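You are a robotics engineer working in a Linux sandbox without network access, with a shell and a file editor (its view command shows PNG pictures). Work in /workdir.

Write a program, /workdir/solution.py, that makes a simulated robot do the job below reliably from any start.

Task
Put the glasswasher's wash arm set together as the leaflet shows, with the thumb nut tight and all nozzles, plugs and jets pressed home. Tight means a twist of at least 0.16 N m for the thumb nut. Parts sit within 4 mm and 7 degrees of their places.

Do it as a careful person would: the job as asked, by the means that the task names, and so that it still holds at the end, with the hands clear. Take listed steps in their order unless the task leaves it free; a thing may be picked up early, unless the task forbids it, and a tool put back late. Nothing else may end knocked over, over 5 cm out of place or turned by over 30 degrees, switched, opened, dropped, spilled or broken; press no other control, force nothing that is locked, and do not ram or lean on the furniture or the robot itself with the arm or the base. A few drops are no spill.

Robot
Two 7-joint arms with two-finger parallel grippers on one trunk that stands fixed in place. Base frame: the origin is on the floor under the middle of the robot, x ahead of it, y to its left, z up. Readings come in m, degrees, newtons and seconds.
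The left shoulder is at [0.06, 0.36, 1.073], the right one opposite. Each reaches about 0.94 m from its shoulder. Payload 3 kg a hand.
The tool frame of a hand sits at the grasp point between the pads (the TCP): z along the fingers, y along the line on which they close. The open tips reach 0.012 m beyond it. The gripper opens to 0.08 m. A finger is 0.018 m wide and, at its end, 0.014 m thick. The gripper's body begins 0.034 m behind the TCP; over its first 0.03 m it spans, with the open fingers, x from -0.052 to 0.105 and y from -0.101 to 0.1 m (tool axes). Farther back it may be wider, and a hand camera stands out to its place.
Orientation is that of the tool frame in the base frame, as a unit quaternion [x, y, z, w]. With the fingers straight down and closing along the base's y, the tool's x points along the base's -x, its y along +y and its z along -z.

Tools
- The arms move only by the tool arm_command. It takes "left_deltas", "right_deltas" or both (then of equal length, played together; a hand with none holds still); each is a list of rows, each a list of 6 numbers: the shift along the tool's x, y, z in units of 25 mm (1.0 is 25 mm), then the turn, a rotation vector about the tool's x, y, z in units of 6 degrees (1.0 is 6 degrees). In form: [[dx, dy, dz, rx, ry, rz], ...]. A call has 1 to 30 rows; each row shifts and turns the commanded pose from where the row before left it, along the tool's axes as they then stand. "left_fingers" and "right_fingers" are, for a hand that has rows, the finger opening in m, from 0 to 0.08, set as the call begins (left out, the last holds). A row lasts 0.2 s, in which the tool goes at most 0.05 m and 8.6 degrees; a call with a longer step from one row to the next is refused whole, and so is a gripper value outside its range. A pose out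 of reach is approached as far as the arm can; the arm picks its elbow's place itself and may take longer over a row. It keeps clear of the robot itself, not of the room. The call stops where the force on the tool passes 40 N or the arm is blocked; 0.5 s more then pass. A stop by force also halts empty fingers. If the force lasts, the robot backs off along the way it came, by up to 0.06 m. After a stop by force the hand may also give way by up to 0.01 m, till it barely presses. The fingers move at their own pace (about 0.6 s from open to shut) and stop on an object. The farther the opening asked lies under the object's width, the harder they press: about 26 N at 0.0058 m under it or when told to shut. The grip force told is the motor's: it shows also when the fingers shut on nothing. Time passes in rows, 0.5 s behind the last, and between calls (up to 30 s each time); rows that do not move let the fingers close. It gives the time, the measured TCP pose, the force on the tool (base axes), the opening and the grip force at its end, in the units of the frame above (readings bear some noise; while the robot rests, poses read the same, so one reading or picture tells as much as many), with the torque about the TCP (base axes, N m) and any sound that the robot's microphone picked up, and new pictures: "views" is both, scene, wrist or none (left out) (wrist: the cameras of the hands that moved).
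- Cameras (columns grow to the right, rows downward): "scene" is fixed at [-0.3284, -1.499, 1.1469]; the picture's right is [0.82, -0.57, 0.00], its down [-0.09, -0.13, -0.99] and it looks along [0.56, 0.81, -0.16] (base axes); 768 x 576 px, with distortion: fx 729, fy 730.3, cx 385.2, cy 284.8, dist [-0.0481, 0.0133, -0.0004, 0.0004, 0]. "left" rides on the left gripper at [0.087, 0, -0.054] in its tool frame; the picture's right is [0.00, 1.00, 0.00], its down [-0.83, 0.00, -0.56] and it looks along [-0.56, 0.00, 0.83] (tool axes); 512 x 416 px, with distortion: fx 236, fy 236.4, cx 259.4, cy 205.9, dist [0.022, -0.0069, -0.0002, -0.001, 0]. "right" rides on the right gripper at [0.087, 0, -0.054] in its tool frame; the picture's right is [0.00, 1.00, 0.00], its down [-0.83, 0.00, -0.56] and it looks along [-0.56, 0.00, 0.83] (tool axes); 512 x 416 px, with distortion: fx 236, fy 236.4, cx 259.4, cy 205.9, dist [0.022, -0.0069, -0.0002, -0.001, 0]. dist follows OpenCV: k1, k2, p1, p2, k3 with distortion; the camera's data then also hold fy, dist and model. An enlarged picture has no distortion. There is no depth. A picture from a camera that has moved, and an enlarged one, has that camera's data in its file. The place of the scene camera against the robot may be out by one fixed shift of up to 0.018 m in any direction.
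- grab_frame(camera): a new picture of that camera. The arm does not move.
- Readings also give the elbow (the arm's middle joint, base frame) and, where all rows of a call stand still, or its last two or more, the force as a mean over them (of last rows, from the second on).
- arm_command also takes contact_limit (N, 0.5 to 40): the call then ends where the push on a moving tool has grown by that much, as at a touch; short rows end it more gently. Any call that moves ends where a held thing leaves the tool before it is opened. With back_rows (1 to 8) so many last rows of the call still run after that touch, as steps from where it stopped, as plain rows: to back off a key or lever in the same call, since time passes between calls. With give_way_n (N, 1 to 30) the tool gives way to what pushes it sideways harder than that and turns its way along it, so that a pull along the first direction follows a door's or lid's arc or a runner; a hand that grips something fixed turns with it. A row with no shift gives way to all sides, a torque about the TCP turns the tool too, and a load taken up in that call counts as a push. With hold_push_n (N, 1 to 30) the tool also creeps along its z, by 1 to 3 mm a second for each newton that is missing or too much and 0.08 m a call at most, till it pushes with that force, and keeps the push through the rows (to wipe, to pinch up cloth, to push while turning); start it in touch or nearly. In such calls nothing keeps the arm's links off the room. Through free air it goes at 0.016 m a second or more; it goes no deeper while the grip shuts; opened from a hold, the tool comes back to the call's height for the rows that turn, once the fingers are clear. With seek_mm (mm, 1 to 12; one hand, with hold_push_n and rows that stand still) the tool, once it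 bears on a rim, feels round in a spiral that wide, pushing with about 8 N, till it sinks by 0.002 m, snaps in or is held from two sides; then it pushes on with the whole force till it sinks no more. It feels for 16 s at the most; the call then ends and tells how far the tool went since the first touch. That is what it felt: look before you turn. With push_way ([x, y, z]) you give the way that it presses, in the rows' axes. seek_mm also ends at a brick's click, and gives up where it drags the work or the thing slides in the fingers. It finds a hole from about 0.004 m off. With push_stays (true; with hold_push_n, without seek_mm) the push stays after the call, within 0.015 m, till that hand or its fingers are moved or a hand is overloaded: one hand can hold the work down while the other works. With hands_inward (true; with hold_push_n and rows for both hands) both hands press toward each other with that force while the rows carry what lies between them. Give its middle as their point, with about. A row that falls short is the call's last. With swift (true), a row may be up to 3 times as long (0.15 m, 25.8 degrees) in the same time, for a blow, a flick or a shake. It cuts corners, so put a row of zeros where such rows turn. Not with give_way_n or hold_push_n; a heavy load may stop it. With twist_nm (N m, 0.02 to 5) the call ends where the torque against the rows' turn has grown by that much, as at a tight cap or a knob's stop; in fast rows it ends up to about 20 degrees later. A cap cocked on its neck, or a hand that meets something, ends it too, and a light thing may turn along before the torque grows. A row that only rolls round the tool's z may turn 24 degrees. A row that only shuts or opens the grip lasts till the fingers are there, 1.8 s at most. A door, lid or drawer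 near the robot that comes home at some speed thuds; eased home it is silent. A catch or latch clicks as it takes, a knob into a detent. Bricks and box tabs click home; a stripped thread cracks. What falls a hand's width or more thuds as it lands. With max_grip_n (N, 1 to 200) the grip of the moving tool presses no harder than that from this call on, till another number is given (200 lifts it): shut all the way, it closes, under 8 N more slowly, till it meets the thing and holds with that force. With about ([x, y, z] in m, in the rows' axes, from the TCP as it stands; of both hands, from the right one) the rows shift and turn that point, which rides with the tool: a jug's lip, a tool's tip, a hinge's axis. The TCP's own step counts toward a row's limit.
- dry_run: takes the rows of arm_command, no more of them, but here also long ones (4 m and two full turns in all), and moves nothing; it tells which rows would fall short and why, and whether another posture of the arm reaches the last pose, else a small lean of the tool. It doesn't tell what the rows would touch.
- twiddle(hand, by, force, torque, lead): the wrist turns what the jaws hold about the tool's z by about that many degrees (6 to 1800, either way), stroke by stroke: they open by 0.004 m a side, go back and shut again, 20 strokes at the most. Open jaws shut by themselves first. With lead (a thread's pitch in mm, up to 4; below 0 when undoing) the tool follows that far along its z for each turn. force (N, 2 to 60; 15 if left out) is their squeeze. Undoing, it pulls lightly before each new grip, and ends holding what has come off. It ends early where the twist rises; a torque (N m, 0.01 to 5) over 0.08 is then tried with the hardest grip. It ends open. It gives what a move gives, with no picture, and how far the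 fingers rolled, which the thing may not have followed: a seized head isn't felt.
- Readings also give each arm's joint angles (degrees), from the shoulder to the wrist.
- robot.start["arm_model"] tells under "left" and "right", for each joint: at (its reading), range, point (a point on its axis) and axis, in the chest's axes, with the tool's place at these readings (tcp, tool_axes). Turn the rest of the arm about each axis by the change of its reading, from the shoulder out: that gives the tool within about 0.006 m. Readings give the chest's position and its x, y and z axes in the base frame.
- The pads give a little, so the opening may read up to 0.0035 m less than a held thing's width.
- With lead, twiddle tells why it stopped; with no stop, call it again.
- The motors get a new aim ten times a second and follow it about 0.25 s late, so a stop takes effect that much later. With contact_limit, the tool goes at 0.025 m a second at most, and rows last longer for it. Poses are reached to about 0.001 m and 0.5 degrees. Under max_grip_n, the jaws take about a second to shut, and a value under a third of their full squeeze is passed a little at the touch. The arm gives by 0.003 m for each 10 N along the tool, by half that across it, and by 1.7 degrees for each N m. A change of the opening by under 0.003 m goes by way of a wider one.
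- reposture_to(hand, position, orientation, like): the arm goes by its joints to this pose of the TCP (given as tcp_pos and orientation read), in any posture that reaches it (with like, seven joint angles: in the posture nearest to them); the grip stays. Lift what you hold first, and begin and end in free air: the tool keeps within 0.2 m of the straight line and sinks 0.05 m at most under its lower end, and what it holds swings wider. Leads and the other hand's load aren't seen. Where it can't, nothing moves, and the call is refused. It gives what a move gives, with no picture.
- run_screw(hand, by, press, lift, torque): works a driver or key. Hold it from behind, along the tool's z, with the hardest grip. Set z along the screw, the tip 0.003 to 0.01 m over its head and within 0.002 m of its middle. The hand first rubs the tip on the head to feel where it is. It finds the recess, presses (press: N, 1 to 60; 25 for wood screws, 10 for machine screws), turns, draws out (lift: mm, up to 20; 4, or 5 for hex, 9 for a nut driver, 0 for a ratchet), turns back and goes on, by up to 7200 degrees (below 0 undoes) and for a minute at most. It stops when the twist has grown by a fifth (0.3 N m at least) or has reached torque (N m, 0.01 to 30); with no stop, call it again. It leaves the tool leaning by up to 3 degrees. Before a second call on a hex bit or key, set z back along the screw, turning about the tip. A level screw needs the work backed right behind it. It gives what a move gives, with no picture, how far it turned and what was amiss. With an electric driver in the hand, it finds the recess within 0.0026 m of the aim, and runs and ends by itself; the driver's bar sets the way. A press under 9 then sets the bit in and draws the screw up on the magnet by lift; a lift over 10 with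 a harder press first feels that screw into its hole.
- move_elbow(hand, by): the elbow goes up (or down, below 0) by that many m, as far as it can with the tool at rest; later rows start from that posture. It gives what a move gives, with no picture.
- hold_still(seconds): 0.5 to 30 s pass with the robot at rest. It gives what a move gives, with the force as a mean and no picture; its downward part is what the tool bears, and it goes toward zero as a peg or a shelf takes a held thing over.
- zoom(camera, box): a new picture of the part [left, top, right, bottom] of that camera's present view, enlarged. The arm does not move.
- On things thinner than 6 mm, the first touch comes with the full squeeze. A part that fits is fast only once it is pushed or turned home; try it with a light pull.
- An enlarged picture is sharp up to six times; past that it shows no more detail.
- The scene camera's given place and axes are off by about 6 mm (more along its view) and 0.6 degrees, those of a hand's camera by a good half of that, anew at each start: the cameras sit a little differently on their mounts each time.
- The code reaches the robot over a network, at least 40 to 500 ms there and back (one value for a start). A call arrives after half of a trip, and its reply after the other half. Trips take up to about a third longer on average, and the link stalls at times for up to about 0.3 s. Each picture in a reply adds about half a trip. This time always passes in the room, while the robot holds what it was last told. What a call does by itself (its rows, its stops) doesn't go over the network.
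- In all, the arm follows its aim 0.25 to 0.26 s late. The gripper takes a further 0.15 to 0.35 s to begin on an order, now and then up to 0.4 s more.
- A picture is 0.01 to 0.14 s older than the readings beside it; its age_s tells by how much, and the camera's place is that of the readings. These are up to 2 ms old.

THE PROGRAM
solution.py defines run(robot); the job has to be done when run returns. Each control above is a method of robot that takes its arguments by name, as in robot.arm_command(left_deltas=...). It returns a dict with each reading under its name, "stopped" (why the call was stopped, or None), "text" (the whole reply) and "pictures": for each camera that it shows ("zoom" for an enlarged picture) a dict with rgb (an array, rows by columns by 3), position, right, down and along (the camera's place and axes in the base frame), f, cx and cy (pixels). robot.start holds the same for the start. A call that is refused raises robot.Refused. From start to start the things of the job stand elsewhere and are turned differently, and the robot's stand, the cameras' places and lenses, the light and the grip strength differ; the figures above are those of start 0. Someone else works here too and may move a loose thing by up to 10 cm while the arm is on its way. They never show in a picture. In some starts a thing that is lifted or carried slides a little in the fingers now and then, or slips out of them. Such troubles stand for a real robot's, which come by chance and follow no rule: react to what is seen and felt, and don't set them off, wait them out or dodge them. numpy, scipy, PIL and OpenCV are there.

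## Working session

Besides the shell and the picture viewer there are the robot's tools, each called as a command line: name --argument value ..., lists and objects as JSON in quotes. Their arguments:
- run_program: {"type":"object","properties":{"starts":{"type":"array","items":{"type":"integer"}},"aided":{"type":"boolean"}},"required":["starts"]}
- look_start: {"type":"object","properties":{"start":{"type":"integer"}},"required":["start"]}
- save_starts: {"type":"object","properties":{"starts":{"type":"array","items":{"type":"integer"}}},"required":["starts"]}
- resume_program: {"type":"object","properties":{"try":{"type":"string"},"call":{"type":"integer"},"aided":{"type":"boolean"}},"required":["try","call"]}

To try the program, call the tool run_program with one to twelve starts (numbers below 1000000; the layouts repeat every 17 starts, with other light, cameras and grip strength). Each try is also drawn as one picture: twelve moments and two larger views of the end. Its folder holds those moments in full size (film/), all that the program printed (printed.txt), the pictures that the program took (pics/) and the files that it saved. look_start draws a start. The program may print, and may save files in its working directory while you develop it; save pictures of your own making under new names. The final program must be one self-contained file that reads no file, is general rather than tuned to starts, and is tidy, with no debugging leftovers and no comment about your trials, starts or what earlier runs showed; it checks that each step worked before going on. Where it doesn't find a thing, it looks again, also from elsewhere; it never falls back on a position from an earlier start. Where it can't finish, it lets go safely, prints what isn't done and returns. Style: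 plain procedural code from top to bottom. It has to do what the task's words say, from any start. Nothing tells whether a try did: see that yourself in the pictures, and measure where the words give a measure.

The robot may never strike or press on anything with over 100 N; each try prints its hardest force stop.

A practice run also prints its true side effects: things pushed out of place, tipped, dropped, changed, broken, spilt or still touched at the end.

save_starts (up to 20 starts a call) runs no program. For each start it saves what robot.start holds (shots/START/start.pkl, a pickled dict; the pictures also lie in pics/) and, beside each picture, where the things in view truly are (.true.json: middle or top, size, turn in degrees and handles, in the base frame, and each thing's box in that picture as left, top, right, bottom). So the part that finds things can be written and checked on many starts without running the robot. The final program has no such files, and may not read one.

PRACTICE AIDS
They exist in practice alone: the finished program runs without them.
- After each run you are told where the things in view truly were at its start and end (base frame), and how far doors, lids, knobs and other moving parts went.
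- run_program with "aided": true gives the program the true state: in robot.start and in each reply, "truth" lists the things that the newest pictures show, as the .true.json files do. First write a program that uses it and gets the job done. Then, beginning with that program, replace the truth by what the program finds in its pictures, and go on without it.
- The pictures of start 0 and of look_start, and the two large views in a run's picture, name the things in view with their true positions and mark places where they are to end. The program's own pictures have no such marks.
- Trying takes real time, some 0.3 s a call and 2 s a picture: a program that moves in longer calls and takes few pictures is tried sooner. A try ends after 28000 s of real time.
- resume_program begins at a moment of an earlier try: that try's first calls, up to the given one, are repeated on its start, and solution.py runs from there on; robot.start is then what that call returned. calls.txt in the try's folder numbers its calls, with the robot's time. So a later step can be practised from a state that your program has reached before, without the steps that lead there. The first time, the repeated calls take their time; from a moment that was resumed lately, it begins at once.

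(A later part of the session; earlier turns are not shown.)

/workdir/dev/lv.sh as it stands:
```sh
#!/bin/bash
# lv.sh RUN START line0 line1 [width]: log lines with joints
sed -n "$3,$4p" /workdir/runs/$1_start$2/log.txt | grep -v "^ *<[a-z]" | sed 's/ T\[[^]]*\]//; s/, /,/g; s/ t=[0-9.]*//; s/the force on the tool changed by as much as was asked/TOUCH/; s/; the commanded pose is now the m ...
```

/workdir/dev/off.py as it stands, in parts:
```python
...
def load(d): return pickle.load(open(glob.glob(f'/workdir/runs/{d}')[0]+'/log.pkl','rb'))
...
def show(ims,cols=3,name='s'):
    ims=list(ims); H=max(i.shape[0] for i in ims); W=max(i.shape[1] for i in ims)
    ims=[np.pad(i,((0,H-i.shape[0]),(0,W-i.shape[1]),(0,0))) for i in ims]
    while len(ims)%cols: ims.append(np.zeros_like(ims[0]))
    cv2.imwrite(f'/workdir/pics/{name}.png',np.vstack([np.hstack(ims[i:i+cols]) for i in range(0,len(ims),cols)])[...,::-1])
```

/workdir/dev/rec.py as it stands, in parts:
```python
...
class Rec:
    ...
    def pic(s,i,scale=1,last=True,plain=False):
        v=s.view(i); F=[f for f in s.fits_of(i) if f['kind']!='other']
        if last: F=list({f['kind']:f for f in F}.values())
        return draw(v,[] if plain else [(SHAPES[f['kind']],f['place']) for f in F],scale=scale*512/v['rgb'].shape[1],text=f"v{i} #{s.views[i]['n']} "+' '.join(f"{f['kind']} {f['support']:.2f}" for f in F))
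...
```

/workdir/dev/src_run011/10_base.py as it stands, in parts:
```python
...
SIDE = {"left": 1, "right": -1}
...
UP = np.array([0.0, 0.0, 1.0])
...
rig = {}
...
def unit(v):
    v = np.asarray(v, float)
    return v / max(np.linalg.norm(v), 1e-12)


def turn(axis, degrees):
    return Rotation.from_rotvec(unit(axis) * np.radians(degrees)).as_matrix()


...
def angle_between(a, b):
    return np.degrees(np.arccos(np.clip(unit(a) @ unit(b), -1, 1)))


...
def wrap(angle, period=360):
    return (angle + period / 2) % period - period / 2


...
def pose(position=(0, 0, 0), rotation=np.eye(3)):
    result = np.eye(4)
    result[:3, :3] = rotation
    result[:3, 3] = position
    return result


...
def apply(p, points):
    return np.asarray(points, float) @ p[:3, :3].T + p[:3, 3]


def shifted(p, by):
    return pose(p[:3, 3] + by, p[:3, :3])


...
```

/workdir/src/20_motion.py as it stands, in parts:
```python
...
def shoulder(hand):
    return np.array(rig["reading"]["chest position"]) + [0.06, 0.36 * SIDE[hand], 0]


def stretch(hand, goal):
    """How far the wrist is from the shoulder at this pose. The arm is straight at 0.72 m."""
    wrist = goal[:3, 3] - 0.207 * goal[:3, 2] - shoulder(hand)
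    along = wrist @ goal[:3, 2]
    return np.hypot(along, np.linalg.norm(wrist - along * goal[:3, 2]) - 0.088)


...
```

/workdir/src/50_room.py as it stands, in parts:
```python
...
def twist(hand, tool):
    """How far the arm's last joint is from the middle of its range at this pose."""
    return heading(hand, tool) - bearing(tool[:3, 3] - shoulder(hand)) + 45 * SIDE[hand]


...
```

```bash
cd /workdir; dev/lv.sh 016 31 738 753 200; dev/lv.sh 016 31 780 794 200; cat src/60_find*
```

```text
#448  n=9 hold_push_n=12 | r p[619.9,108.4,818.8] F[-0.5,-1.3,9.0] w11.4 q[41,66,-2,49,3,82,2]  heard: snap
#449  n=9 hold_push_n=2 | r p[619.7,108.4,820.4] F[1.8,1.5,1.4] w11.4 q[41,65,-2,50,3,82,2] 
< press_in True 0.0s
#450  n=2 fingers=0.0204 | r p[620.0,107.4,820.0] F[-0.1,0.6,0.9] w20.2 q[41,65,-2,50,3,82,2] 
#451  n=6 | r p[619.8,107.6,869.8] F[-0.1,0.4,0.0] w20.2 q[40,61,-2,50,3,85,2] 
> peg_height right <jet [616.8,106.3,803.3]>
fit follow_arm rinse arm v[118] s=0.72 d[-0.1,0.4,0.0] r[0.2,-0.2,-1.8] err[1.6,-1.2,0.3]
fit peg_height jet v[118] s=0.74 d[0.2,-0.2,-2.0] r[0.0,0.0,0.0] err?
< peg_height -0.0 0.4s
> add_part nozzle 1
< best_spin ((0.8829,right,P[437.6,-48.2,766.9]z[0.18,-0.104,-0.978]y-30.0),0) 0.9s
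> take right <nozzle [438.1,-48.6,740.3]> P[437.6,-48.2,766.9]z[0.18,-0.104,-0.978]y-30.0
#453  n=21 fingers=0.0238 | r p[438.7,-50.4,821.8] F[0.6,1.0,-0.2] w24.3 q[35,18,4,140,-34,22,-80] 
> examine <nozzle [438.1,-48.6,740.3]> (v119)
!! TROUBLE examine the nozzle is not where it was
> withdraw
> add_part nozzle 1
> measure_hub
#478  n=10 | r p[329.7,-470.0,1069.9] F[0.8,-0.6,1.1] w24.3 q[1,-52,-20,160,-17,71,-7] 
#479  n=19 | l p[549.8,24.2,908.5] F[0.7,0.1,-0.3] w0.0 q[58,22,-24,117,12,44,-113] 
#481  n=23 | l p[549.1,23.7,908.4] F[0.4,-0.4,0.0] w0.0 q[84,32,-53,116,33,49,43] 
fit measure_hub hub v[124,125] s=0.50 d[0.3,-0.1,0.0] r[-0.0,0.0,0.0] err[2.0,-1.7,0.3]
< best_spin ((0.8644,right,P[437.6,-48.4,766.9]z[0.18,-0.104,-0.978]y-30.0),0) 0.8s
> take right <nozzle [438.2,-48.7,740.3]> P[437.6,-48.4,766.9]z[0.18,-0.104,-0.978]y-30.0
#483  n=15 | l p[325.3,469.5,1070.6] F[-0.4,-0.3,-0.5] w0.0 q[38,-76,-47,157,-45,92,22] 
#484  n=21 fingers=0.0238 | r p[437.6,-47.6,821.4] F[0.7,-0.2,-0.9] w24.3 q[52,18,-12,140,-23,20,-88] 
> examine <nozzle [438.2,-48.7,740.3]> (v126)
!! TROUBLE examine the nozzle is not where it was
> withdraw
# ---------------------------------------------------------------- telling things by their colour and outline

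HUES = {"nozzle": (195, 250), "plug": (-20, 18), "jet": (26, 116), "tray": (116, 170)}
GRID = 2 * MM
# A part on its side lies level or, if it is short enough, also dips onto its foot by so many degrees.
DIPS = {"plug": (0, 25), "nut": (0, 20)}


def hsv(view):
    if "hsv" not in view:
        view["hsv"] = cv2.cvtColor(smooth(view) * rig["white"][view["hand"]] / 255, cv2.COLOR_RGB2HSV)
    return np.moveaxis(view["hsv"], -1, 0)


def coloured(view, kind):
    """Which pixels have the colour of this kind of thing."""
    hue, saturation, value = hsv(view)
    if kind in HUES:
        low, high = HUES[kind]
        return (np.abs(wrap(hue - (low + high) / 2)) < (high - low) / 2) & (saturation > 0.28) & (value > 0.06)
    if kind in ("nut", "strainer"):
        span = int(0.09 * view["f"] / (view["camera"][2, 3] - bench["table"]))
        return (saturation < 0.25) & (value < 0.75 * cv2.blur(value, (span, span)))
    return saturation < 0.2


def cover(view, bodies):
    """The pixels that these convex bodies, each given by its points, cover in a view."""
    mask = np.zeros(view["rgb"].shape[:2], np.uint8)
    for body in bodies:
        corners = cv2.convexHull(np.round(project(view, body) * 16).astype(np.int32))
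        cv2.fillConvexPoly(mask, corners, 1, shift=4)
    return mask > 0


def bodies_of(shape, place):
    rings = [circle(*ring, 2 * MM) for ring in shape["profile"]]
    bodies = [corners_of(box[None]) for box in shape["boxes"]] + [np.vstack(pair) for pair in zip(rings, rings[1:])]
    return [apply(place, body) for body in bodies]


def grown(mask, pixels):
    return cv2.dilate(mask.astype(np.uint8), np.ones((2 * pixels + 1, 2 * pixels + 1))) > 0


def middle_pixel(mask):
    return np.argwhere(mask).mean(axis=0)[::-1]


def hidden(view, things):
    """The pixels that show the fingers, their load, the leaflet or one of these things, but for the hub's foot."""
    bodies = [bench["leaflet"]]
    for shape, place in view["in front"]:
        bodies += bodies_of(shape, place)
    for thing in things:
        bodies += bodies_of(SHAPES[thing["kind"]], thing["place"])[3 * (thing["kind"] == "hub"):]
    return grown(cover(view, bodies), 4) | (view["rgb"].max(axis=-1) == 0)


def rested(kind, middle, rotation):
    """The pose of a thing, turned like this, that rests on the floor under this middle."""
    position = middle - rotation @ bounds(kind).mean(axis=0)
    position[2] = floor_at(middle) - (skin(kind) @ rotation[2]).min()
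    return pose(position, rotation)


def attitude(place):
    return "upright" if place[2, 2] > 0.75 else "upside down" if place[2, 2] < -0.75 else "lying"


def on_table(points, margin=0.0):
    local = apply(inverse(bench["station"]), points)
    return (local[..., 0] > margin - 0.22) & (local[..., 0] < 0.42 - margin) & (np.abs(local[..., 1]) < 0.62 - margin)


def patches(view, kind, known):
    """The patches of a view that have the colour and about the size of this kind of small part."""
    mask = cv2.medianBlur(np.uint8(coloured(view, kind) & ~hidden(view, known)), 3)
    count, labels, stats, middles = cv2.connectedComponentsWithStats(cv2.morphologyEx(mask, cv2.MORPH_CLOSE, np.ones((3, 3))))
    low, high = bounds(kind)
    found = []
    for label in range(1, count):
        point = at_height(view, middles[label], bench["table"] + 0.014)
        scale = view["f"] / apply(inverse(view["camera"]), point)[2]
        if on_table(point) and 0.3 < stats[label, 4] / ((high - low)[0] * scale) ** 2 < 5:
            corner = np.maximum(middles[label] - 0.03 * scale, 0).astype(int)
            window = tuple(slice(start, start + int(0.06 * scale)) for start in corner[::-1])
            own = binary_fill_holes(labels[window] == label)
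            if own.any():
                found.append({"point": point, "mask": own, "rgb": own, "f": view["f"], "camera": view["camera"],
                              "middle": view["middle"] - corner})
    return found


def lay_onto(kind, rotation, patch):
    """Where a part that rests turned like this must be to make the patch, and how well the outlines then agree."""
    place = rested(kind, patch["point"], rotation)
    for _ in range(2):
        drawn = cover(patch, bodies_of(SHAPES[kind], place))
        if not drawn.any():
            return place, 0.0
        here, there = at_height(patch, [middle_pixel(drawn), middle_pixel(patch["mask"])], patch["point"][2])
        place = rested(kind, apply(place, bounds(kind).mean(axis=0)) + there - here, rotation)
    drawn = cover(patch, bodies_of(SHAPES[kind], place))
    return place, (drawn & patch["mask"]).sum() / (drawn | patch["mask"]).sum()


def resting_poses(kind, seen):
    """The ways a small part may rest, with how well each explains these patches of it. The best comes first."""
    rotations = [np.eye(3), turn([1, 0, 0], 180)]
    rotations += [turn(UP, yaw) @ turn([0, 1, 0], 90 - dip) for yaw in range(0, 360, 12) for dip in DIPS.get(kind, [0])]
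    poses = []
    for rotation in rotations:
        places, agreements = zip(*[lay_onto(kind, rotation, patch) for patch in seen])
        poses.append((np.mean(agreements) + 0.04 * (rotation[2, 2] > 0.9), places[0]))
    return sorted(poses, key=first, reverse=True)


def find_small(kind, views, known):
    """Nozzles, plugs, jets or the nut, as a list of (how sure, pose)."""
    found = [patch for view in views for patch in patches(view, kind, known)]
    found.sort(key=lambda patch: np.linalg.norm(patch["point"] - patch["camera"][:3, 3]))
    results = []
    while found:
        same = [np.linalg.norm(patch["point"] - found[0]["point"]) < 0.015 for patch in found]
        results.append(resting_poses(kind, list(itertools.compress(found, same))[:3])[0])
        found = list(itertools.compress(found, np.logical_not(same)))
    return results


def edges_from_above(views, height, known):
    """A grid over the bench at this height, with the views' edges on it and the share of green."""
    xs, ys = np.meshgrid(np.arange(-0.24, 0.44, GRID), np.arange(-0.7, 0.7, GRID))
    grid = np.dstack([xs, ys, np.full(xs.shape, height)]) + bench["station"][:3, 3]
    total, weights = 0, 1e-4
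    for view in views:
        pixels = project(view, grid)
        free = sample(np.float32(~hidden(view, known)), pixels) > 0.99
        weight = free * np.exp(-((grid - view["camera"][:3, 3])[..., :2] ** 2).sum(axis=-1, keepdims=True) / 0.22 ** 2)
        layers = [edge_field(sample(smooth(view), pixels)), sample(np.float32(coloured(view, "tray")), pixels)]
        total, weights = total + weight * np.dstack(layers), weights + weight
    return grid, cv2.GaussianBlur(np.float32(total / weights), (0, 0), 1.2)


def likely_spots(kind, roll, views, known, count):
    """Where the edges of a part's upper face best match the edges seen from above, as a list of poses."""
    points, ways = (vectors @ turn([1, 0, 0], roll).T for vectors in outline(SHAPES[kind], 5 * UP, 1 * MM))
    points -= [0, points[:, 1].mean(), min(points[:, 2].min(), 0)]
    top = {"hub": 12 * MM, "wash arm": 16 * MM, "nut": 25.8 * MM}.get(kind, points[:, 2].max())
    grid, layers = edges_from_above(views, top + (6 if kind in ARMS else 2) * MM, known)
    on_top = (np.abs(points[:, 2] - top) < 1.5 * MM) & (np.abs(ways[:, 2]) < 0.1)
    points, ways = points[on_top], ways[on_top]
    reach = int(np.linalg.norm(points[:, :2], axis=1).max() / GRID) + 2
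    layers = cv2.copyMakeBorder(layers, reach, reach, reach, reach, cv2.BORDER_CONSTANT)
    best, yaws = np.full(grid.shape[:2], -1.0), np.zeros(grid.shape[:2])
    for yaw in range(0, 180, 2) if kind in ARMS else [0]:
        kernel = np.zeros((2 * reach + 1, 2 * reach + 1, 3), np.float32)
        wx, wy, _ = (ways @ turn(UP, yaw).T).T
        for share, values in ((1, [wy * wy - wx * wx, -2 * wx * wy, 0 * wx]), (0.75, [0 * wx, 0 * wx, 0 * wx - 0.15])):
            columns, rows, _ = np.round(points * share @ turn(UP, yaw).T / GRID).astype(int).T + reach
            np.add.at(kernel, (rows, columns), np.transpose(values) / len(points))
        score = cv2.matchTemplate(layers, kernel, cv2.TM_CCORR)
        yaws[score > best] = yaw
        best = np.maximum(best, score)
    best[~on_table(grid, 0.014)] = -1
    spots = []
    for _ in range(count):
        at = np.unravel_index(best.argmax(), best.shape)
        spots.append(rested(kind, grid[at], turn(UP, yaws[at]) @ turn([1, 0, 0], roll)))
        best[np.linalg.norm(grid - grid[at], axis=-1) < 0.02 + reach * GRID / 3] = -1
    return spots


def nearest(views, point, count=2):
    return sorted(views, key=lambda view: np.linalg.norm(view["camera"][:3, 3] - point))[:count]


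def colour_match(kind, place, view):
    """How well (0 to 1) a part's outline, put at this place, is filled with its colour. Of a peg, its head counts."""
    drawn = cover(view, bodies_of(SHAPES[kind], place)[3 * (kind in PEGS):])
    enough = 0.8 if kind in (*ARMS, "hub") else 0.45
    return min(coloured(view, kind)[drawn].mean() / enough, 1) if drawn.any() else 0.0


def rolled(kind, place, degrees):
    middle = pose([0, 0, section_of(kind)[1] / 2])
    return place @ middle @ pose(rotation=turn([1, 0, 0], degrees)) @ inverse(middle)


def edge_support(shape, place, views):
    """The share of a shape's edges, put at this place, that the views show."""
    return refine(shape, place, views, np.full(6, 1e-6), np.eye(3), (), place)[1]


def fit_arm(kind, spot, rolls, views):
    """How sure it is that an arm lies near this spot, rolled by about one of these angles, and its pose."""
    axes = turn(UP, bearing(spot[:3, 0]))
    best = (None, -1)
    for roll in rolls:
        start = rolled(kind, shifted(spot, 4 * MM * UP), roll)
        best = max(best, fit(SHAPES[kind], start, views, (8, 6, 8), (18, 3, 2), axes), key=second)
        if best[1] > 0.87:
            break
    lines = SHAPES[kind]["lines"]
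    ends = dict(SHAPES[kind], rims=[], lines=lines[np.abs(lines[:, :, 0].mean(axis=1)) > 0.1])
    return best[1] * min(edge_support(ends, best[0], views) / 0.5, 1), best[0]


def find_large(kind, views, known):
    """The hub, the arms, the strainer, the rings or the nut, as a list of (how sure, pose)."""
    results = []
    for roll in (0, 90) if kind == "rinse arm" else (0,):
        for spot in likely_spots(kind, roll, views, known, 2 * COUNTS[kind] + 1):
            near = nearest(views, spot[:3, 3])
            if kind in ARMS:
                sure, place = fit_arm(kind, spot, (0,) if roll else (0, 35, -35), near)
            else:
                spot[2, 3] = bench["table"] if kind == "hub" else spot[2, 3]
                sure, place = max((fit(SHAPES[kind], spot, [view], (5, 5, 0), 0)[::-1] for view in near), key=first)
            results.append((sure * colour_match(kind, place, near[0]), place))
            if sum(sure > 0.78 for sure, _ in results) == COUNTS[kind]:
                return results
    return results
```

```bash
cd /workdir/dev; cat > a.py <<'E'
from rec import *
R=Rec('016',31); ims=[R.pic(i) for i in (55,119,126)]
R2=Rec('016',28); ims+=[R2.pic(i) for i in (88,149)]
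R3=Rec('016',22); ims+=[R3.pic(74)]
show(ims,3)
print([ (x['centre'],x['tilt']) for x in R.views[119]['truth'] if 'nozzle' in x['name']])
E
python3 a.py; cat ../src/40_fit*
```

```text
[([0.414, 0.028, 0.752], 0), ([0.327, -0.276, 0.752], 0), ([0.514, -0.268, 0.756], 0), ([0.638, -0.3, 0.756], 0), ([0.699, -0.208, 0.752], 0), ([0.437, -0.049, 0.752], 0)]
# ---------------------------------------------------------------- fitting a shape to the edges in pictures

FAINT = 0.005


def inside(shape, points, skin=0.0):
    """Which of these points, given in the shape's own frame, lie deeper than skin in its material."""
    x, y, z = np.moveaxis(points, -1, 0)
    result = np.zeros(x.shape, bool)
    if len(shape["profile"]):
        radii, heights = shape["profile"].T
        result |= np.hypot(x, y) < np.interp(z, heights, radii, left=0, right=0) - skin
    for low, high in shape["boxes"]:
        result |= ((points > low + skin) & (points < high - skin)).all(axis=-1)
    for along, radius, floor in shape["holes"]:
        result &= (np.hypot(x - along, y) > radius + skin) | (z < floor)
    return result


def outline(shape, eye, spacing):
    """Points and directions along a shape's edges as seen from the eye, in the shape's own frame."""
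    lines = list(shape["lines"])
    for (r0, z0), (r1, z1) in zip(shape["profile"], shape["profile"][1:]):
        if z1 - z0 > 1.5 * MM:
            cosine = (r0 + (eye[2] - z0) * (r1 - r0) / (z1 - z0)) / max(np.hypot(*eye[:2]), 1e-6)
            for side in (-1, 1) if abs(cosine) < 1 else ():
                way = level(bearing(eye) + side * np.degrees(np.arccos(cosine)))
                lines.append((r0 * way + z0 * UP, r1 * way + z1 * UP))
    points, ways = [], []
    for a, b in lines:
        count = int(np.clip(np.linalg.norm(b - a) / spacing, 2, 60))
        points.append(a + (np.arange(count)[:, None] + 0.5) / count * (b - a))
        ways.append(np.tile(unit(b - a), (count, 1)))
    for along, radius, z in shape["rims"]:
        count = int(np.clip(2 * np.pi * radius / spacing, 12, 120))
        angles = np.arange(count) * 2 * np.pi / count
        cos, sin = np.cos(angles), np.sin(angles)
        points.append(np.column_stack([along + radius * cos, radius * sin, np.full(count, z)]))
        ways.append(np.column_stack([-sin, cos, np.zeros(count)]))
    return np.vstack(points), np.vstack(ways)


def visible_edges(shape, place, view, blockers=()):
    """The points of a shape's edges that a view shows (base frame), with their normals in the picture."""
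    eye = apply(inverse(place), view["camera"][:3, 3])
    points, ways = outline(shape, eye, 6 * np.linalg.norm(eye) / view["f"])
    ranges = np.linalg.norm(eye - points, axis=1, keepdims=True)
    steps = np.concatenate([[0.4, 0.8, 1.4, 2, 3], np.arange(4.5, 120, 3)])[:, None, None] * MM
    sight = points + (eye - points) * np.minimum(steps / ranges, 1)
    shown = ~inside(shape, sight, 0.05 * MM).any(axis=0)
    for other, other_place in blockers:
        shown &= ~inside(other, apply(inverse(other_place) @ place, sight)).any(axis=0)
    sight = eye + (points - eye) * np.minimum(np.arange(0.06, 0.17, 0.002)[:, None, None], ranges - 0.4 * MM) / ranges
    for other, other_place in view["in front"]:
        if other is not shape:
            shown &= ~inside(other, apply(inverse(other_place) @ place, sight)).any(axis=0)
    pixels = project(view, apply(place, points))
    shown &= ((pixels > 3) & (pixels < np.array(view["rgb"].shape[1::-1]) - 4)).all(axis=1)
    along = project(view, apply(place, points + 0.1 * MM * ways)) - pixels
    normals = along[:, ::-1] * [1, -1] / np.maximum(np.linalg.norm(along, axis=1, keepdims=True), 1e-9)
    return apply(place, points[shown]), normals[shown]


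def sample(image, pixels):
    """Bilinear samples at an array (rows, columns, 2) of pixels."""
    return cv2.remap(image, pixels.astype(np.float32), None, cv2.INTER_LINEAR).reshape(*pixels.shape[:2], -1)


def smooth(view):
    if "smooth" not in view:
        view["smooth"] = cv2.GaussianBlur(view["rgb"].astype(np.float32), (0, 0), 0.9)
    return view["smooth"]


def edge_field(image):
    """The thin edges of an image as vectors at twice their angle, of a length up to one."""
    gx, gy = (cv2.Sobel(image, cv2.CV_32F, *order, scale=1 / 8) for order in ((1, 0), (0, 1)))
    cos, sin = (gx * gx - gy * gy).mean(axis=-1), 2 * (gx * gy).mean(axis=-1)
    power = np.hypot(cos, sin) + 1e-9
    angle = np.arctan2(sin, cos) / 2
    grid = np.dstack(np.meshgrid(np.arange(image.shape[1]), np.arange(image.shape[0])))
    step = np.dstack([np.cos(angle), np.sin(angle)])
    ridge = (power >= sample(power, grid + step)[..., 0]) & (power > sample(power, grid - step)[..., 0])
    faint = (FAINT * (image.mean(axis=-1) + 40)) ** 2
    return np.dstack([cos, sin]) * (ridge * power / (power ** 2 + faint ** 2))[..., None]


def blurred_edges(view, blur):
    if "edges" not in view:
        view["edges"] = edge_field(view.get("tinted", smooth(view)))
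    return cv2.GaussianBlur(view["edges"], (0, 0), blur) * np.float32(2.5 * blur)


def pixel_rates(view, points, pivot, axes):
    """How the points' pixels move with shifts along the axes (m) and turns about them (degrees)."""
    motions = [np.broadcast_to(axis, points.shape) for axis in axes.T]
    motions += [np.cross(axis, points - pivot) * np.pi / 180 for axis in axes.T]
    here = project(view, points)
    return np.stack([(project(view, points + 1e-5 * m) - here) / 1e-5 for m in motions], axis=-1)


def nudged(place, change, axes):
    rotation = Rotation.from_rotvec(axes @ change[3:], degrees=True).as_matrix()
    return pose(place[:3, 3] + axes @ change[:3], rotation @ place[:3, :3])


def search(shape, place, views, spread, axes, blockers):
    """The best of many random poses within the spread, narrowed down over a few rounds."""
    parts = []
    for view in views:
        points, normals = visible_edges(shape, place, view, blockers)
        if len(points):
            every = len(points) // 150 + 1
            points, (nx, ny) = points[::every], normals[::every].T
            rates = pixel_rates(view, points, place[:3, 3], axes) * spread
            parts.append((view, project(view, points), rates, np.column_stack([nx * nx - ny * ny, 2 * nx * ny])))
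    if not parts:
        return place
    sway = np.mean([np.sqrt((rates ** 2).mean(axis=(0, 1))) for _, _, rates, _ in parts], axis=0)
    random = np.random.default_rng(0)
    changes = random.uniform(-1, 1, (2000, 6))
    blur = 1.5
    while np.prod(np.maximum(sway / blur, 1)) > 600:
        blur *= 1.2
    while True:
        scores = 0
        for view, pixels, rates, doubled in parts:
            moved = pixels + np.einsum("pij,nj->npi", rates, changes)
            scores = scores + (sample(blurred_edges(view, blur), moved) * doubled).sum(axis=(1, 2))
        best = changes[np.argsort(-scores)[:25]]
        if blur <= 1.5:
            return nudged(place, best[0] * spread, axes)
        jitter = random.normal(size=(30, 25, 6)) * np.minimum(0.6 * blur / np.maximum(sway, 1e-9), 0.3)
        changes = np.clip(np.vstack([best, (best + jitter).reshape(-1, 6)]), -1, 1)
        blur /= 1.6


def edges_near(view, pixels, normals, reach):
    """Offsets (pixels) and strengths (0 to 1) of the edges that cross each point's normal."""
    steps = np.arange(-reach - 2, reach + 3)
    across = pixels[:, None] + steps[None, :, None] * normals[:, None]
    along = (normals[:, ::-1] * [1, -1])[:, None]
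    profile = sum(sample(smooth(view), across + shift * along) for shift in (-2, 0, 2)) / 3
    slope = np.sqrt(((profile[:, 2:] - profile[:, :-2]) ** 2).mean(axis=-1)) / 2
    before, here, after = slope[:, :-2], slope[:, 1:-1], slope[:, 2:]
    peak = (here > before) & (here >= after)
    offsets = steps[2:-2] + np.where(peak, (after - before) / np.maximum(4 * here - 2 * before - 2 * after, 1e-6), 0)
    faint = FAINT * (profile[:, 2:-2].mean(axis=-1) + 40)
    return offsets, peak * here ** 4 / (here ** 4 + faint ** 4) * (here / slope.max(axis=1, keepdims=True).clip(1e-6)) ** 0.5


def refine(shape, place, views, spread, axes, blockers, anchor):
    """Draws the shape's edges onto the nearest edges in the views. Also gives the share that found one."""
    support = 0.0
    for width in (3.0, 2.0, 1.4, 1.0):
        found = []
        for view in views:
            points, normals = visible_edges(shape, place, view, blockers)
            if len(points):
                rates = np.einsum("pi,pij->pj", normals, pixel_rates(view, points, place[:3, 3], axes))
                found.append((rates * spread, *edges_near(view, project(view, points), normals, int(3 * width) + 1)))
        if sum(len(part[0]) for part in found) < 12:
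            return place, 0.0
        rates, offsets, strengths = (np.concatenate(part) for part in zip(*found))
        drift = np.concatenate([axes.T @ (place[:3, 3] - anchor[:3, 3]),
                                axes.T @ rotation_vector(place[:3, :3] @ anchor[:3, :3].T)]) / spread
        change = np.zeros(6)
        for _ in range(6):
            match = strengths * np.exp(-0.5 * ((offsets - (rates @ change)[:, None]) / width) ** 2)
            shares = match / (match.sum(axis=1, keepdims=True) + 0.1) / (3 * width) ** 2
            change = np.linalg.solve(rates.T * shares.sum(axis=1) @ rates + 4 * np.eye(6),
                                     rates.T @ (shares * offsets).sum(axis=1) - 4 * drift)
        place = nudged(place, change * spread, axes)
        support = (strengths * (np.abs(offsets - (rates @ change)[:, None]) < 1.5)).max(axis=1).mean()
    return place, float(support)


def fit(shape, place, views, shift, tilt, axes=np.eye(3), blockers=()):
    """The pose near place at which the shape best fits the views, and how well it does (0 to 1).

    shift (mm) and tilt (degrees) say how far it may be off along and about each of the axes.
    """
    spread = np.maximum(np.concatenate([np.broadcast_to(shift, 3) * MM, np.broadcast_to(tilt, 3)]), 1e-6)
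    rough = search(shape, place, views, spread, axes, blockers)
    return refine(shape, rough, views, spread, axes, blockers, place)
```

View /workdir/pics/s.png

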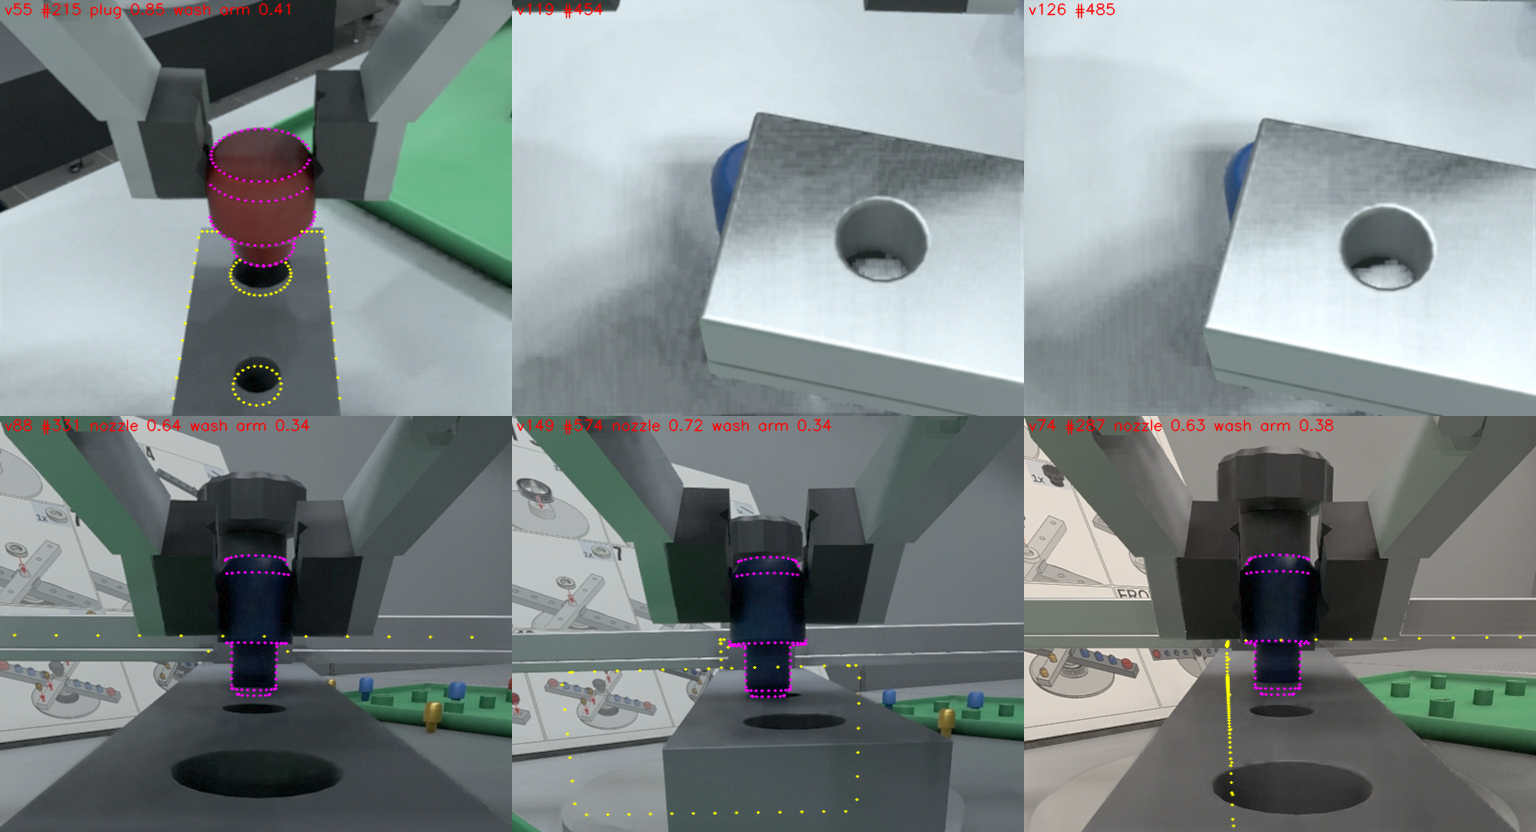

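```bash
cd /workdir/dev; cat off.py | head -30; cat > kin.py <<'E'
from off import *
import glob,re
S=pickle.load(open('/workdir/shots/0/start.pkl','rb'))
AM=S['arm_model']
def fk(hand,q):
    M=AM[hand]; T=np.eye(4); pts=[]
    J=M['joints'] if 'joints' in M else M
    for j,a in zip(J,q):
        p=np.array(j['point']); pts.append(apply(T,p))
        T=T@pose(p)@pose(rotation=turn(j['axis'],a-j['at']))@pose(-p)
    tool=T@pose(M['tcp'],np.array(M['tool_axes']).T)
    return shifted(tool,np.array(S['chest position'])),np.array(pts)+S['chest position']
if __name__=='__main__':
    print(AM['left'])
    print(fk('left',S['left_joint angles']), S['left_tcp_pos'])
E
python3 kin.py
```

```text
import pickle,glob,sys,os,time
for _f in sorted(glob.glob('/workdir/src/*.py')): exec(compile(open(_f).read(),_f,'exec'))
np.set_printoptions(suppress=True,linewidth=200,precision=3)
def dbg(*a): print(*[np.round(x,4).tolist() if isinstance(x,np.ndarray) else round(float(x),4) if isinstance(x,(float,np.floating)) else x for x in a])
def keep(*a,**k): pass
def load(d): return pickle.load(open(glob.glob(f'/workdir/runs/{d}')[0]+'/log.pkl','rb'))
def draw(view,items,gamma=0.7,scale=1,blockers=(),text=None):
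    im=(255*(view['rgb']/255.)**gamma).astype('u1')
    im=cv2.resize(im,None,fx=scale,fy=scale,interpolation=cv2.INTER_CUBIC if scale>1 else cv2.INTER_AREA)
    for n,(shape,place) in enumerate(items):
        pts,_=visible_edges(shape,place,view,blockers)
        for u in (project(view,pts)+.5)*scale-.5: cv2.circle(im,tuple((u*16).astype(int)),14,[(255,0,255),(255,255,0),(0,255,255)][n%3],-1,cv2.LINE_AA,4)
    im=im[::-1,::-1].copy()
    if text: cv2.putText(im,text,(4,14),0,0.5,(255,0,0),1,cv2.LINE_AA)
    return im
def show(ims,cols=3,name='s'):
    ims=list(ims); H=max(i.shape[0] for i in ims); W=max(i.shape[1] for i in ims)
    ims=[np.pad(i,((0,H-i.shape[0]),(0,W-i.shape[1]),(0,0))) for i in ims]
    while len(ims)%cols: ims.append(np.zeros_like(ims[0]))
    cv2.imwrite(f'/workdir/pics/{name}.png',np.vstack([np.hstack(ims[i:i+cols]) for i in range(0,len(ims),cols)])[...,::-1])
{'at': [32.35, -17.42, 7.77, 131.54, 2.55, 65.75, 38.75], 'range': [[-164.0, 164.0], [-99.0, 99.0], [-164.0, 164.0], [6.0, 174.0], [-164.0, 164.0], [-33.0, 179.0], [-209.0, 119.0]], 'point': [[0.06, 0.36, 0.0], [0.06, 0.36, 0.0], [-0.0199, 0.4106, 0.3015], [0.04, 0.3595, 0.326], [0.3373, 0.1164, 0.2434], [0.3373, 0.1164, 0.2434], [0.4059, 0.0614, 0.1364]], 'axis': [[0.0, 0.0, -1.0], [0.535, 0.8448, 0.0], [0.2529, -0.1602, -0.9541], [0.6392, 0.768, 0.0405], [-0.7113, 0.5703, 0.4108], [0.6255, 0.7802, 0.0], [0.0001, 0.0, 1.0]], 'slides': [False, False, False, False, False, False, False], 'tcp': [0.4059, 0.0614, 0.0364], 'tool_axes': [[-1.0, -0.0005, 0.0001], [-0.0005, 1.0, 0.0], [-0.0001, 0.0, -1.0]]}Traceback (most recent call last):
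  File "/workdir/dev/kin.py", line 15, in <module>
    print(fk('left',S['left_joint angles']), S['left_tcp_pos'])
          ~~^^^^^^^^^^^^^^^^^^^^^^^^^^^^^^^
  File "/workdir/dev/kin.py", line 9, in fk
    p=np.array(j['point']); pts.append(apply(T,p))
               ~^^^^^^^^^
TypeError: string indices must be integers, not 'str'
```

```bash
cd /workdir/dev; cat > kin.py <<'E'
from off import *
import glob,re
S=pickle.load(open('/workdir/shots/0/start.pkl','rb'))
AM=S['arm_model']; rig['reading']=S
def fk(hand,q):
    M=AM[hand]; T=np.eye(4); pts=[]
    for p,ax,at,a in zip(np.array(M['point']),M['axis'],M['at'],q):
        pts.append(apply(T,p))
        T=T@pose(p)@pose(rotation=turn(ax,a-at))@pose(-p)
    tool=T@pose(M['tcp'],Rotation.from_matrix(np.array(M['tool_axes']).T).as_matrix())
    return shifted(tool,np.array(S['chest position'])),np.array(pts)+S['chest position']
def logged(pat):
    for f in sorted(glob.glob(f'/workdir/runs/{pat}/log.txt')):
        for l in open(f):
            for m in re.finditer(r'\| ([lr]) p\[([^]]*)\].*? q\[([^]]*)\]',l):
                yield f.split('/')[3],l.split()[0],{'l':'left','r':'right'}[m[1]],np.array(eval(m[3])),np.array(eval(m[2]))/1000,'out of reach' in l
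E
cat > a.py <<'E'
from kin import *
print(AM['right']['range'])
def bend(hand,tool):
    wrist=tool[:3,3]-0.207*tool[:3,2]-shoulder(hand)
    out=unit(wrist*[1,1,0]); inward=unit(np.cross(np.cross(UP,out),tool[:3,2]))
    w=wrist+0.088*inward*np.sign(1)
    L=np.linalg.norm(w); a,b=0.3266,0.3928
    at_wrist=np.degrees(np.arccos(np.clip((L*L+b*b-a*a)/(2*L*b),-1,1)))
    dip=np.degrees(np.arctan2(-w[2],np.hypot(*w[:2])))+at_wrist-12.1
    fore=turn(np.cross(UP,unit(w*[1,1,0])),dip)@unit(w*[1,1,0])
    inner=np.cross(np.cross(UP,unit(w*[1,1,0])),fore)
    z=tool[:3,2]
    return np.degrees(np.arctan2(z@inner,z@fore)),angle_between(z,fore),L
rows=[]
for run,n,hand,q,p,oor in logged('01[156]_*'):
    tool,pts=fk(hand,q)
    rows.append((run,n,hand,q,oor,*bend(hand,tool),stretch(hand,tool),twist(hand,tool),np.linalg.norm(tool[:3,3]-p)))
print(len(rows),np.percentile([r[-1] for r in rows],[50,99]))
B=np.array([r[5] for r in rows]); Q=np.array([r[3] for r in rows])
for lo in range(-50,100,10):
    m=(B>=lo)&(B<lo+10)
    if m.any(): print(lo,m.sum(),'q6',np.percentile(Q[m,5],[0,5,50,95,100]),'|q5|',np.percentile(abs(Q[m,4]),[50,95,100]),'q4',np.percentile(Q[m,3],[0,50,100]),'|q1|',np.percentile(abs(Q[m,0]),[50,100]))
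for r in rows:
    if r[4]: print(r[:3],r[3].tolist(),np.round(r[5:],3))
T=np.array([r[-2] for r in rows]); sg=np.array([SIDE[r[2]] for r in rows])
e=wrap(Q[:,6]+45*sg-T); print('q7 model err',np.percentile(e,[0,1,5,50,95,99,100]))
L=np.array([r[7] for r in rows]);St=np.array([r[8] for r in rows])
for lo in np.arange(.6,.73,.01):
    m=(St>=lo)&(St<lo+.01)
    if m.any(): print(round(lo,2),m.sum(),np.percentile(Q[m,3],[0,50,100]))
E
python3 a.py
```

```text
[[-164.0, 164.0], [-99.0, 99.0], [-164.0, 164.0], [6.0, 174.0], [-164.0, 164.0], [-33.0, 179.0], [-209.0, 119.0]]
8429 [0.005 0.012]
-40 98 q6 [27. 27. 30. 52. 53.] |q5| [149.5 154.3 158. ] q4 [154. 156. 166.] |q1| [  9. 126.]
-30 75 q6 [18.  19.  32.  58.9 65. ] |q5| [143. 151. 152.] q4 [125. 154. 168.] |q1| [ 81. 134.]
-20 211 q6 [-33. -33.  15.  50.  54.] |q5| [132. 147. 154.] q4 [104. 142. 164.] |q1| [ 33. 116.]
-10 202 q6 [-33.   -31.   -25.    47.95  65.  ] |q5| [ 12.5 133.  153. ] q4 [ 93. 125. 161.] |q1| [ 26.5 105. ]
0 326 q6 [-27. -22.   0.  66.  70.] |q5| [110. 143. 146.] q4 [ 78. 106. 160.] |q1| [ 26. 104.]
10 171 q6 [-11.  -8.  30.  64.  66.] |q5| [ 89. 112. 115.] q4 [ 83. 122. 174.] |q1| [ 24. 164.]
20 224 q6 [-2.  0.  7. 61. 68.] |q5| [28. 86. 94.] q4 [ 47. 123. 171.] |q1| [ 20. 140.]
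30 432 q6 [ 6.  9. 16. 71. 74.] |q5| [31. 83. 95.] q4 [ 87. 129. 174.] |q1| [ 31. 162.]
40 534 q6 [16.   17.65 26.   61.   76.  ] |q5| [12. 79. 94.] q4 [ 80. 128. 174.] |q1| [ 23. 136.]
50 1057 q6 [-32.  29.  35.  61.  77.] |q5| [ 16.   65.2 163. ] q4 [ 64. 118. 172.] |q1| [ 24. 133.]
60 1294 q6 [36. 37. 43. 64. 73.] |q5| [14. 60. 75.] q4 [ 64. 109. 162.] |q1| [ 27. 153.]
70 731 q6 [46. 47. 52. 75. 91.] |q5| [17. 70. 89.] q4 [ 53.  93. 143.] |q1| [ 22. 164.]
80 343 q6 [56. 57. 66. 81. 93.] |q5| [26. 70. 74.] q4 [ 53. 102. 150.] |q1| [ 39. 164.]
90 787 q6 [ 62.  67.  72.  91. 101.] |q5| [19. 58. 75.] q4 [ 52. 119. 162.] |q1| [ 26. 145.]
('011_start5', '#155', 'left') [164, -86, -90, 94, -85, 90, 39] [73.018 73.019  0.58   0.58  47.101  0.006]
('011_start5', '#198', 'left') [164, -89, -89, 95, -89, 91, 41] [70.544 70.544  0.576  0.576 48.424  0.007]
('011_start5', '#242', 'left') [164, -85, -92, 95, -86, 88, 41] [70.376 70.378  0.576  0.576 48.309  0.006]
('011_start5', '#286', 'left') [164, -86, -91, 95, -86, 89, 41] [71.137 71.137  0.576  0.576 48.518  0.005]
('011_start5', '#287', 'left') [164, -81, -92, 94, -81, 88, 41] [74.287 74.288  0.58   0.58  49.209  0.001]
('015_start25', '#98', 'right') [29, 52, 8, 25, 0, 112, 34] [135.251 134.951   0.719   0.719 -77.797   0.003]
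('016_start22', '#334', 'left') [7, 33, 32, 142, 3, -33, -24] [-9.72  13.402  0.39   0.389 36.137  0.006]
('016_start22', '#510', 'left') [-17, 51, 47, 143, -6, -33, -51] [-16.139  28.938   0.394   0.383  19.807   0.005]
('016_start25', '#51', 'left') [12, 80, 3, 24, 17, 120, 26] [144.756 141.087   0.721   0.719  74.129   0.008]
('016_start25', '#53', 'left') [12, 74, 4, 28, 16, 123, 26] [149.677 145.676   0.722   0.719  72.809   0.007]
('016_start25', '#54', 'left') [12, 74, 4, 27, 15, 123, 26] [149.032 145.49    0.721   0.719  72.535   0.003]
('016_start25', '#55', 'left') [12, 76, 4, 24, 14, 124, 25] [148.509 145.412   0.721   0.719  71.173   0.009]
('016_start28', '#576', 'left') [164, 34, -130, 174, 100, 22, -89] [13.495 16.654  0.151  0.151 29.867  0.003]
('016_start28', '#577', 'left') [163, 34, -131, 174, 98, 22, -88] [14.913 17.861  0.153  0.153 29.356  0.006]
('016_start28', '#578', 'left') [164, 34, -131, 174, 98, 22, -88] [14.913 17.861  0.153  0.153 29.356  0.002]
('016_start28', '#579', 'left') [163, 34, -131, 174, 97, 22, -87] [15.632 18.355  0.154  0.153 29.44   0.004]
('016_start28', '#580', 'left') [163, 34, -131, 174, 95, 22, -86] [17.038 19.354  0.155  0.155 28.614  0.003]
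('016_start28', '#585', 'left') [37, -19, -37, 150, 163, -32, -180] [56.408 56.516  0.176  0.176 26.607  0.004]
('016_start33', '#244', 'right') [78, 43, -43, 141, -3, -33, 40] [-11.77   19.733   0.398   0.394 -60.402   0.003]
('016_start33', '#281', 'right') [71, 36, -36, 142, 3, -33, 28] [-10.984  17.655   0.392   0.389 -59.332   0.01 ]
q7 model err [-179.99  -168.543 -151.813    1.518  143.702  170.904  179.85 ]
0.6 242 [78. 92. 94.]
0.61 373 [84. 89. 91.]
0.62 324 [81. 85. 87.]
0.63 252 [77. 82. 84.]
0.64 184 [74. 79. 81.]
0.65 181 [70. 75. 77.]
0.66 82 [67. 71. 73.]
0.67 70 [63. 67. 69.]
0.68 63 [55. 62. 64.]
0.69 37 [52. 54. 59.]
0.7 28 [46. 52. 53.]
0.71 10 [24.  26.5 42. ]
```

```bash
cd /workdir/dev; cat > a.py <<'E'
from kin import *
def bend(hand,tool):
    wrist=tool[:3,3]-0.207*tool[:3,2]-shoulder(hand)
    across=np.cross(UP,unit(wrist*[1,1,0]))
    L=stretch(hand,tool); a,b=0.3266,0.3928
    w=wrist-0.088*unit(wrist-(wrist@tool[:3,2])*tool[:3,2])
    at_wrist=np.degrees(np.arccos(np.clip((L*L+b*b-a*a)/(2*L*b),-1,1)))
    fore=turn(across,at_wrist+12)@unit(w)
    z=tool[:3,2]
    return np.degrees(np.arctan2(z@np.cross(across,fore),z@fore)),np.degrees(np.arcsin(z@across)),L
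rows=[]
for run,n,hand,q,p,oor in logged('01[156]_*'):
    tool,pts=fk(hand,q)
    rows.append((run,n,hand,q,oor,*bend(hand,tool),twist(hand,tool)))
B=np.array([r[5] for r in rows]); Q=np.array([r[3] for r in rows]); A=np.array([r[6] for r in rows])
for lo in range(-70,50,10):
  for la in (0,20,40):
    m=(B>=lo)&(B<lo+10)&(abs(A)>=la)&(abs(A)<la+20+50*(la==40))
    if m.any(): print(lo,la,m.sum(),'q6',np.percentile(Q[m,5],[0,50,100]),'|q5|',np.percentile(abs(Q[m,4]),[0,50,100]),'q4',np.percentile(Q[m,3],[0,50,100]),'|q1|',np.percentile(abs(Q[m,0]),[50,100]))
for r in rows:
    if r[4] and r[0]>'012': print(r[:3],r[3].tolist(),np.round(r[5:],2))
T=np.array([r[-1] for r in rows]); sg=np.array([SIDE[r[2]] for r in rows])
e=wrap((Q[:,6]+45)*sg-T); print('q7 model err',np.percentile(e,[0,1,5,50,95,99,100]), Q[:,6].min(),Q[:,6].max())
m=B>-10; print(np.percentile(e[m],[0,1,5,50,95,99,100]))
E
python3 a.py
```

```text
-60 0 43 q6 [27. 35. 53.] |q5| [143. 151. 158.] q4 [154. 157. 166.] |q1| [ 87. 126.]
-60 20 32 q6 [28. 30. 33.] |q5| [147. 150. 152.] q4 [154.  155.5 157. ] |q1| [ 7. 86.]
-50 0 76 q6 [16. 33. 49.] |q5| [135. 146. 152.] q4 [125. 152. 168.] |q1| [ 82. 134.]
-50 20 42 q6 [25. 30. 65.] |q5| [134. 145. 149.] q4 [145. 155. 158.] |q1| [70. 87.]
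-40 0 147 q6 [-33.  34.  53.] |q5| [  0. 141. 154.] q4 [104. 128. 164.] |q1| [ 35. 116.]
-40 20 89 q6 [-33. -29.  61.] |q5| [  0.   6. 142.] q4 [126. 144. 154.] |q1| [21. 81.]
-30 0 226 q6 [-32. -22.  65.] |q5| [  2.  30. 146.] q4 [ 90. 113. 161.] |q1| [ 28.5 104. ]
-30 20 43 q6 [-28. -18.  66.] |q5| [  0.  12. 134.] q4 [118. 141. 146.] |q1| [24. 82.]
-20 0 142 q6 [-20. -11.  66.] |q5| [  6.  49. 128.] q4 [ 78.  102.5 174. ] |q1| [ 16. 164.]
-20 20 87 q6 [-13.  56.  70.] |q5| [ 49. 115. 126.] q4 [102. 135. 139.] |q1| [29. 40.]
-20 40 24 q6 [58.  58.5 62. ] |q5| [ 93. 101. 102.] q4 [115. 116. 118.] |q1| [51. 68.]
-10 0 67 q6 [-8.  0. 45.] |q5| [  0.  59. 101.] q4 [109. 144. 174.] |q1| [ 34. 164.]
-10 20 80 q6 [-2.  4. 42.] |q5| [ 12.  14. 104.] q4 [ 83. 113. 149.] |q1| [19. 56.]
-10 40 56 q6 [ 8. 54. 66.] |q5| [14. 89. 95.] q4 [108. 116. 126.] |q1| [64. 67.]
0 0 187 q6 [ 1.  9. 43.] |q5| [ 0. 25. 84.] q4 [ 47. 136. 174.] |q1| [ 20. 161.]
0 20 49 q6 [ 4. 32. 53.] |q5| [ 2. 75. 94.] q4 [ 87. 117. 152.] |q1| [ 36. 112.]
0 40 43 q6 [12. 61. 72.] |q5| [ 5. 84. 86.] q4 [100. 112. 125.] |q1| [65. 68.]
10 0 345 q6 [10. 17. 75.] |q5| [ 0. 16. 95.] q4 [ 87. 135. 174.] |q1| [ 21. 162.]
10 20 47 q6 [14. 40. 54.] |q5| [24. 73. 86.] q4 [ 94. 120. 136.] |q1| [ 87. 127.]
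10 40 90 q6 [16. 57. 74.] |q5| [ 4. 72. 83.] q4 [ 88. 106. 133.] |q1| [ 67. 113.]
20 0 391 q6 [20. 28. 77.] |q5| [ 0. 16. 91.] q4 [ 64. 128. 172.] |q1| [ 18. 132.]
20 20 120 q6 [23. 31. 55.] |q5| [ 0.  2. 77.] q4 [ 78.  89. 140.] |q1| [ 15. 136.]
20 40 125 q6 [24. 31. 72.] |q5| [ 0.  2. 80.] q4 [ 83.  89. 130.] |q1| [ 22. 112.]
30 0 1149 q6 [-32.  37.  75.] |q5| [  0.  13. 163.] q4 [ 64. 116. 162.] |q1| [ 23. 126.]
30 20 18 q6 [34. 40. 54.] |q5| [ 6. 26. 58.] q4 [ 76.  80. 139.] |q1| [ 7. 37.]
30 40 181 q6 [34. 57. 73.] |q5| [ 0. 60. 76.] q4 [ 78. 129. 138.] |q1| [58. 71.]
40 0 993 q6 [40. 46. 91.] |q5| [ 0. 13. 89.] q4 [ 59.  99. 126.] |q1| [ 23. 164.]
40 20 30 q6 [42.  49.5 60. ] |q5| [12. 31. 48.] q4 [ 68.   81.5 130. ] |q1| [ 8. 92.]
40 40 84 q6 [45. 58. 75.] |q5| [23. 48. 74.] q4 [ 63. 103. 134.] |q1| [47.5 70. ]
('015_start25', '#98', 'right') [29, 52, 8, 25, 0, 112, 34] [110.4    5.85   0.72 -77.8 ]
('016_start22', '#334', 'left') [7, 33, 32, 142, 3, -33, -24] [-33.23  -9.27   0.39  36.14]
('016_start22', '#510', 'left') [-17, 51, 47, 143, -6, -33, -51] [-35.99 -24.35   0.38  19.81]
('016_start25', '#51', 'left') [12, 80, 3, 24, 17, 120, 26] [118.93 -17.69   0.72  74.13]
('016_start25', '#53', 'left') [12, 74, 4, 28, 16, 123, 26] [124.13 -16.91   0.72  72.81]
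('016_start25', '#54', 'left') [12, 74, 4, 27, 15, 123, 26] [123.73 -16.05   0.72  72.53]
('016_start25', '#55', 'left') [12, 76, 4, 24, 14, 124, 25] [122.79 -15.11   0.72  71.17]
('016_start28', '#576', 'left') [164, 34, -130, 174, 100, 22, -89] [-10.13  -9.85   0.15  29.87]
('016_start28', '#577', 'left') [163, 34, -131, 174, 98, 22, -88] [-8.74 -9.94  0.15 29.36]
('016_start28', '#578', 'left') [164, 34, -131, 174, 98, 22, -88] [-8.74 -9.94  0.15 29.36]
('016_start28', '#579', 'left') [163, 34, -131, 174, 97, 22, -87] [-8.06 -9.74  0.15 29.44]
('016_start28', '#580', 'left') [163, 34, -131, 174, 95, 22, -86] [-6.71 -9.32  0.16 28.61]
('016_start28', '#585', 'left') [37, -19, -37, 150, 163, -32, -180] [32.3  -4.33  0.18 26.61]
('016_start33', '#244', 'right') [78, 43, -43, 141, -3, -33, 40] [-34.11 -15.95   0.39 -60.4 ]
('016_start33', '#281', 'right') [71, 36, -36, 142, 3, -33, 28] [-33.75 -13.91   0.39 -59.33]
q7 model err [-161.607 -148.766  -74.449    0.549   55.103  115.251  141.469] -203 120
[-161.607  -66.418  -51.114    1.296   45.916   79.447   92.213]
```

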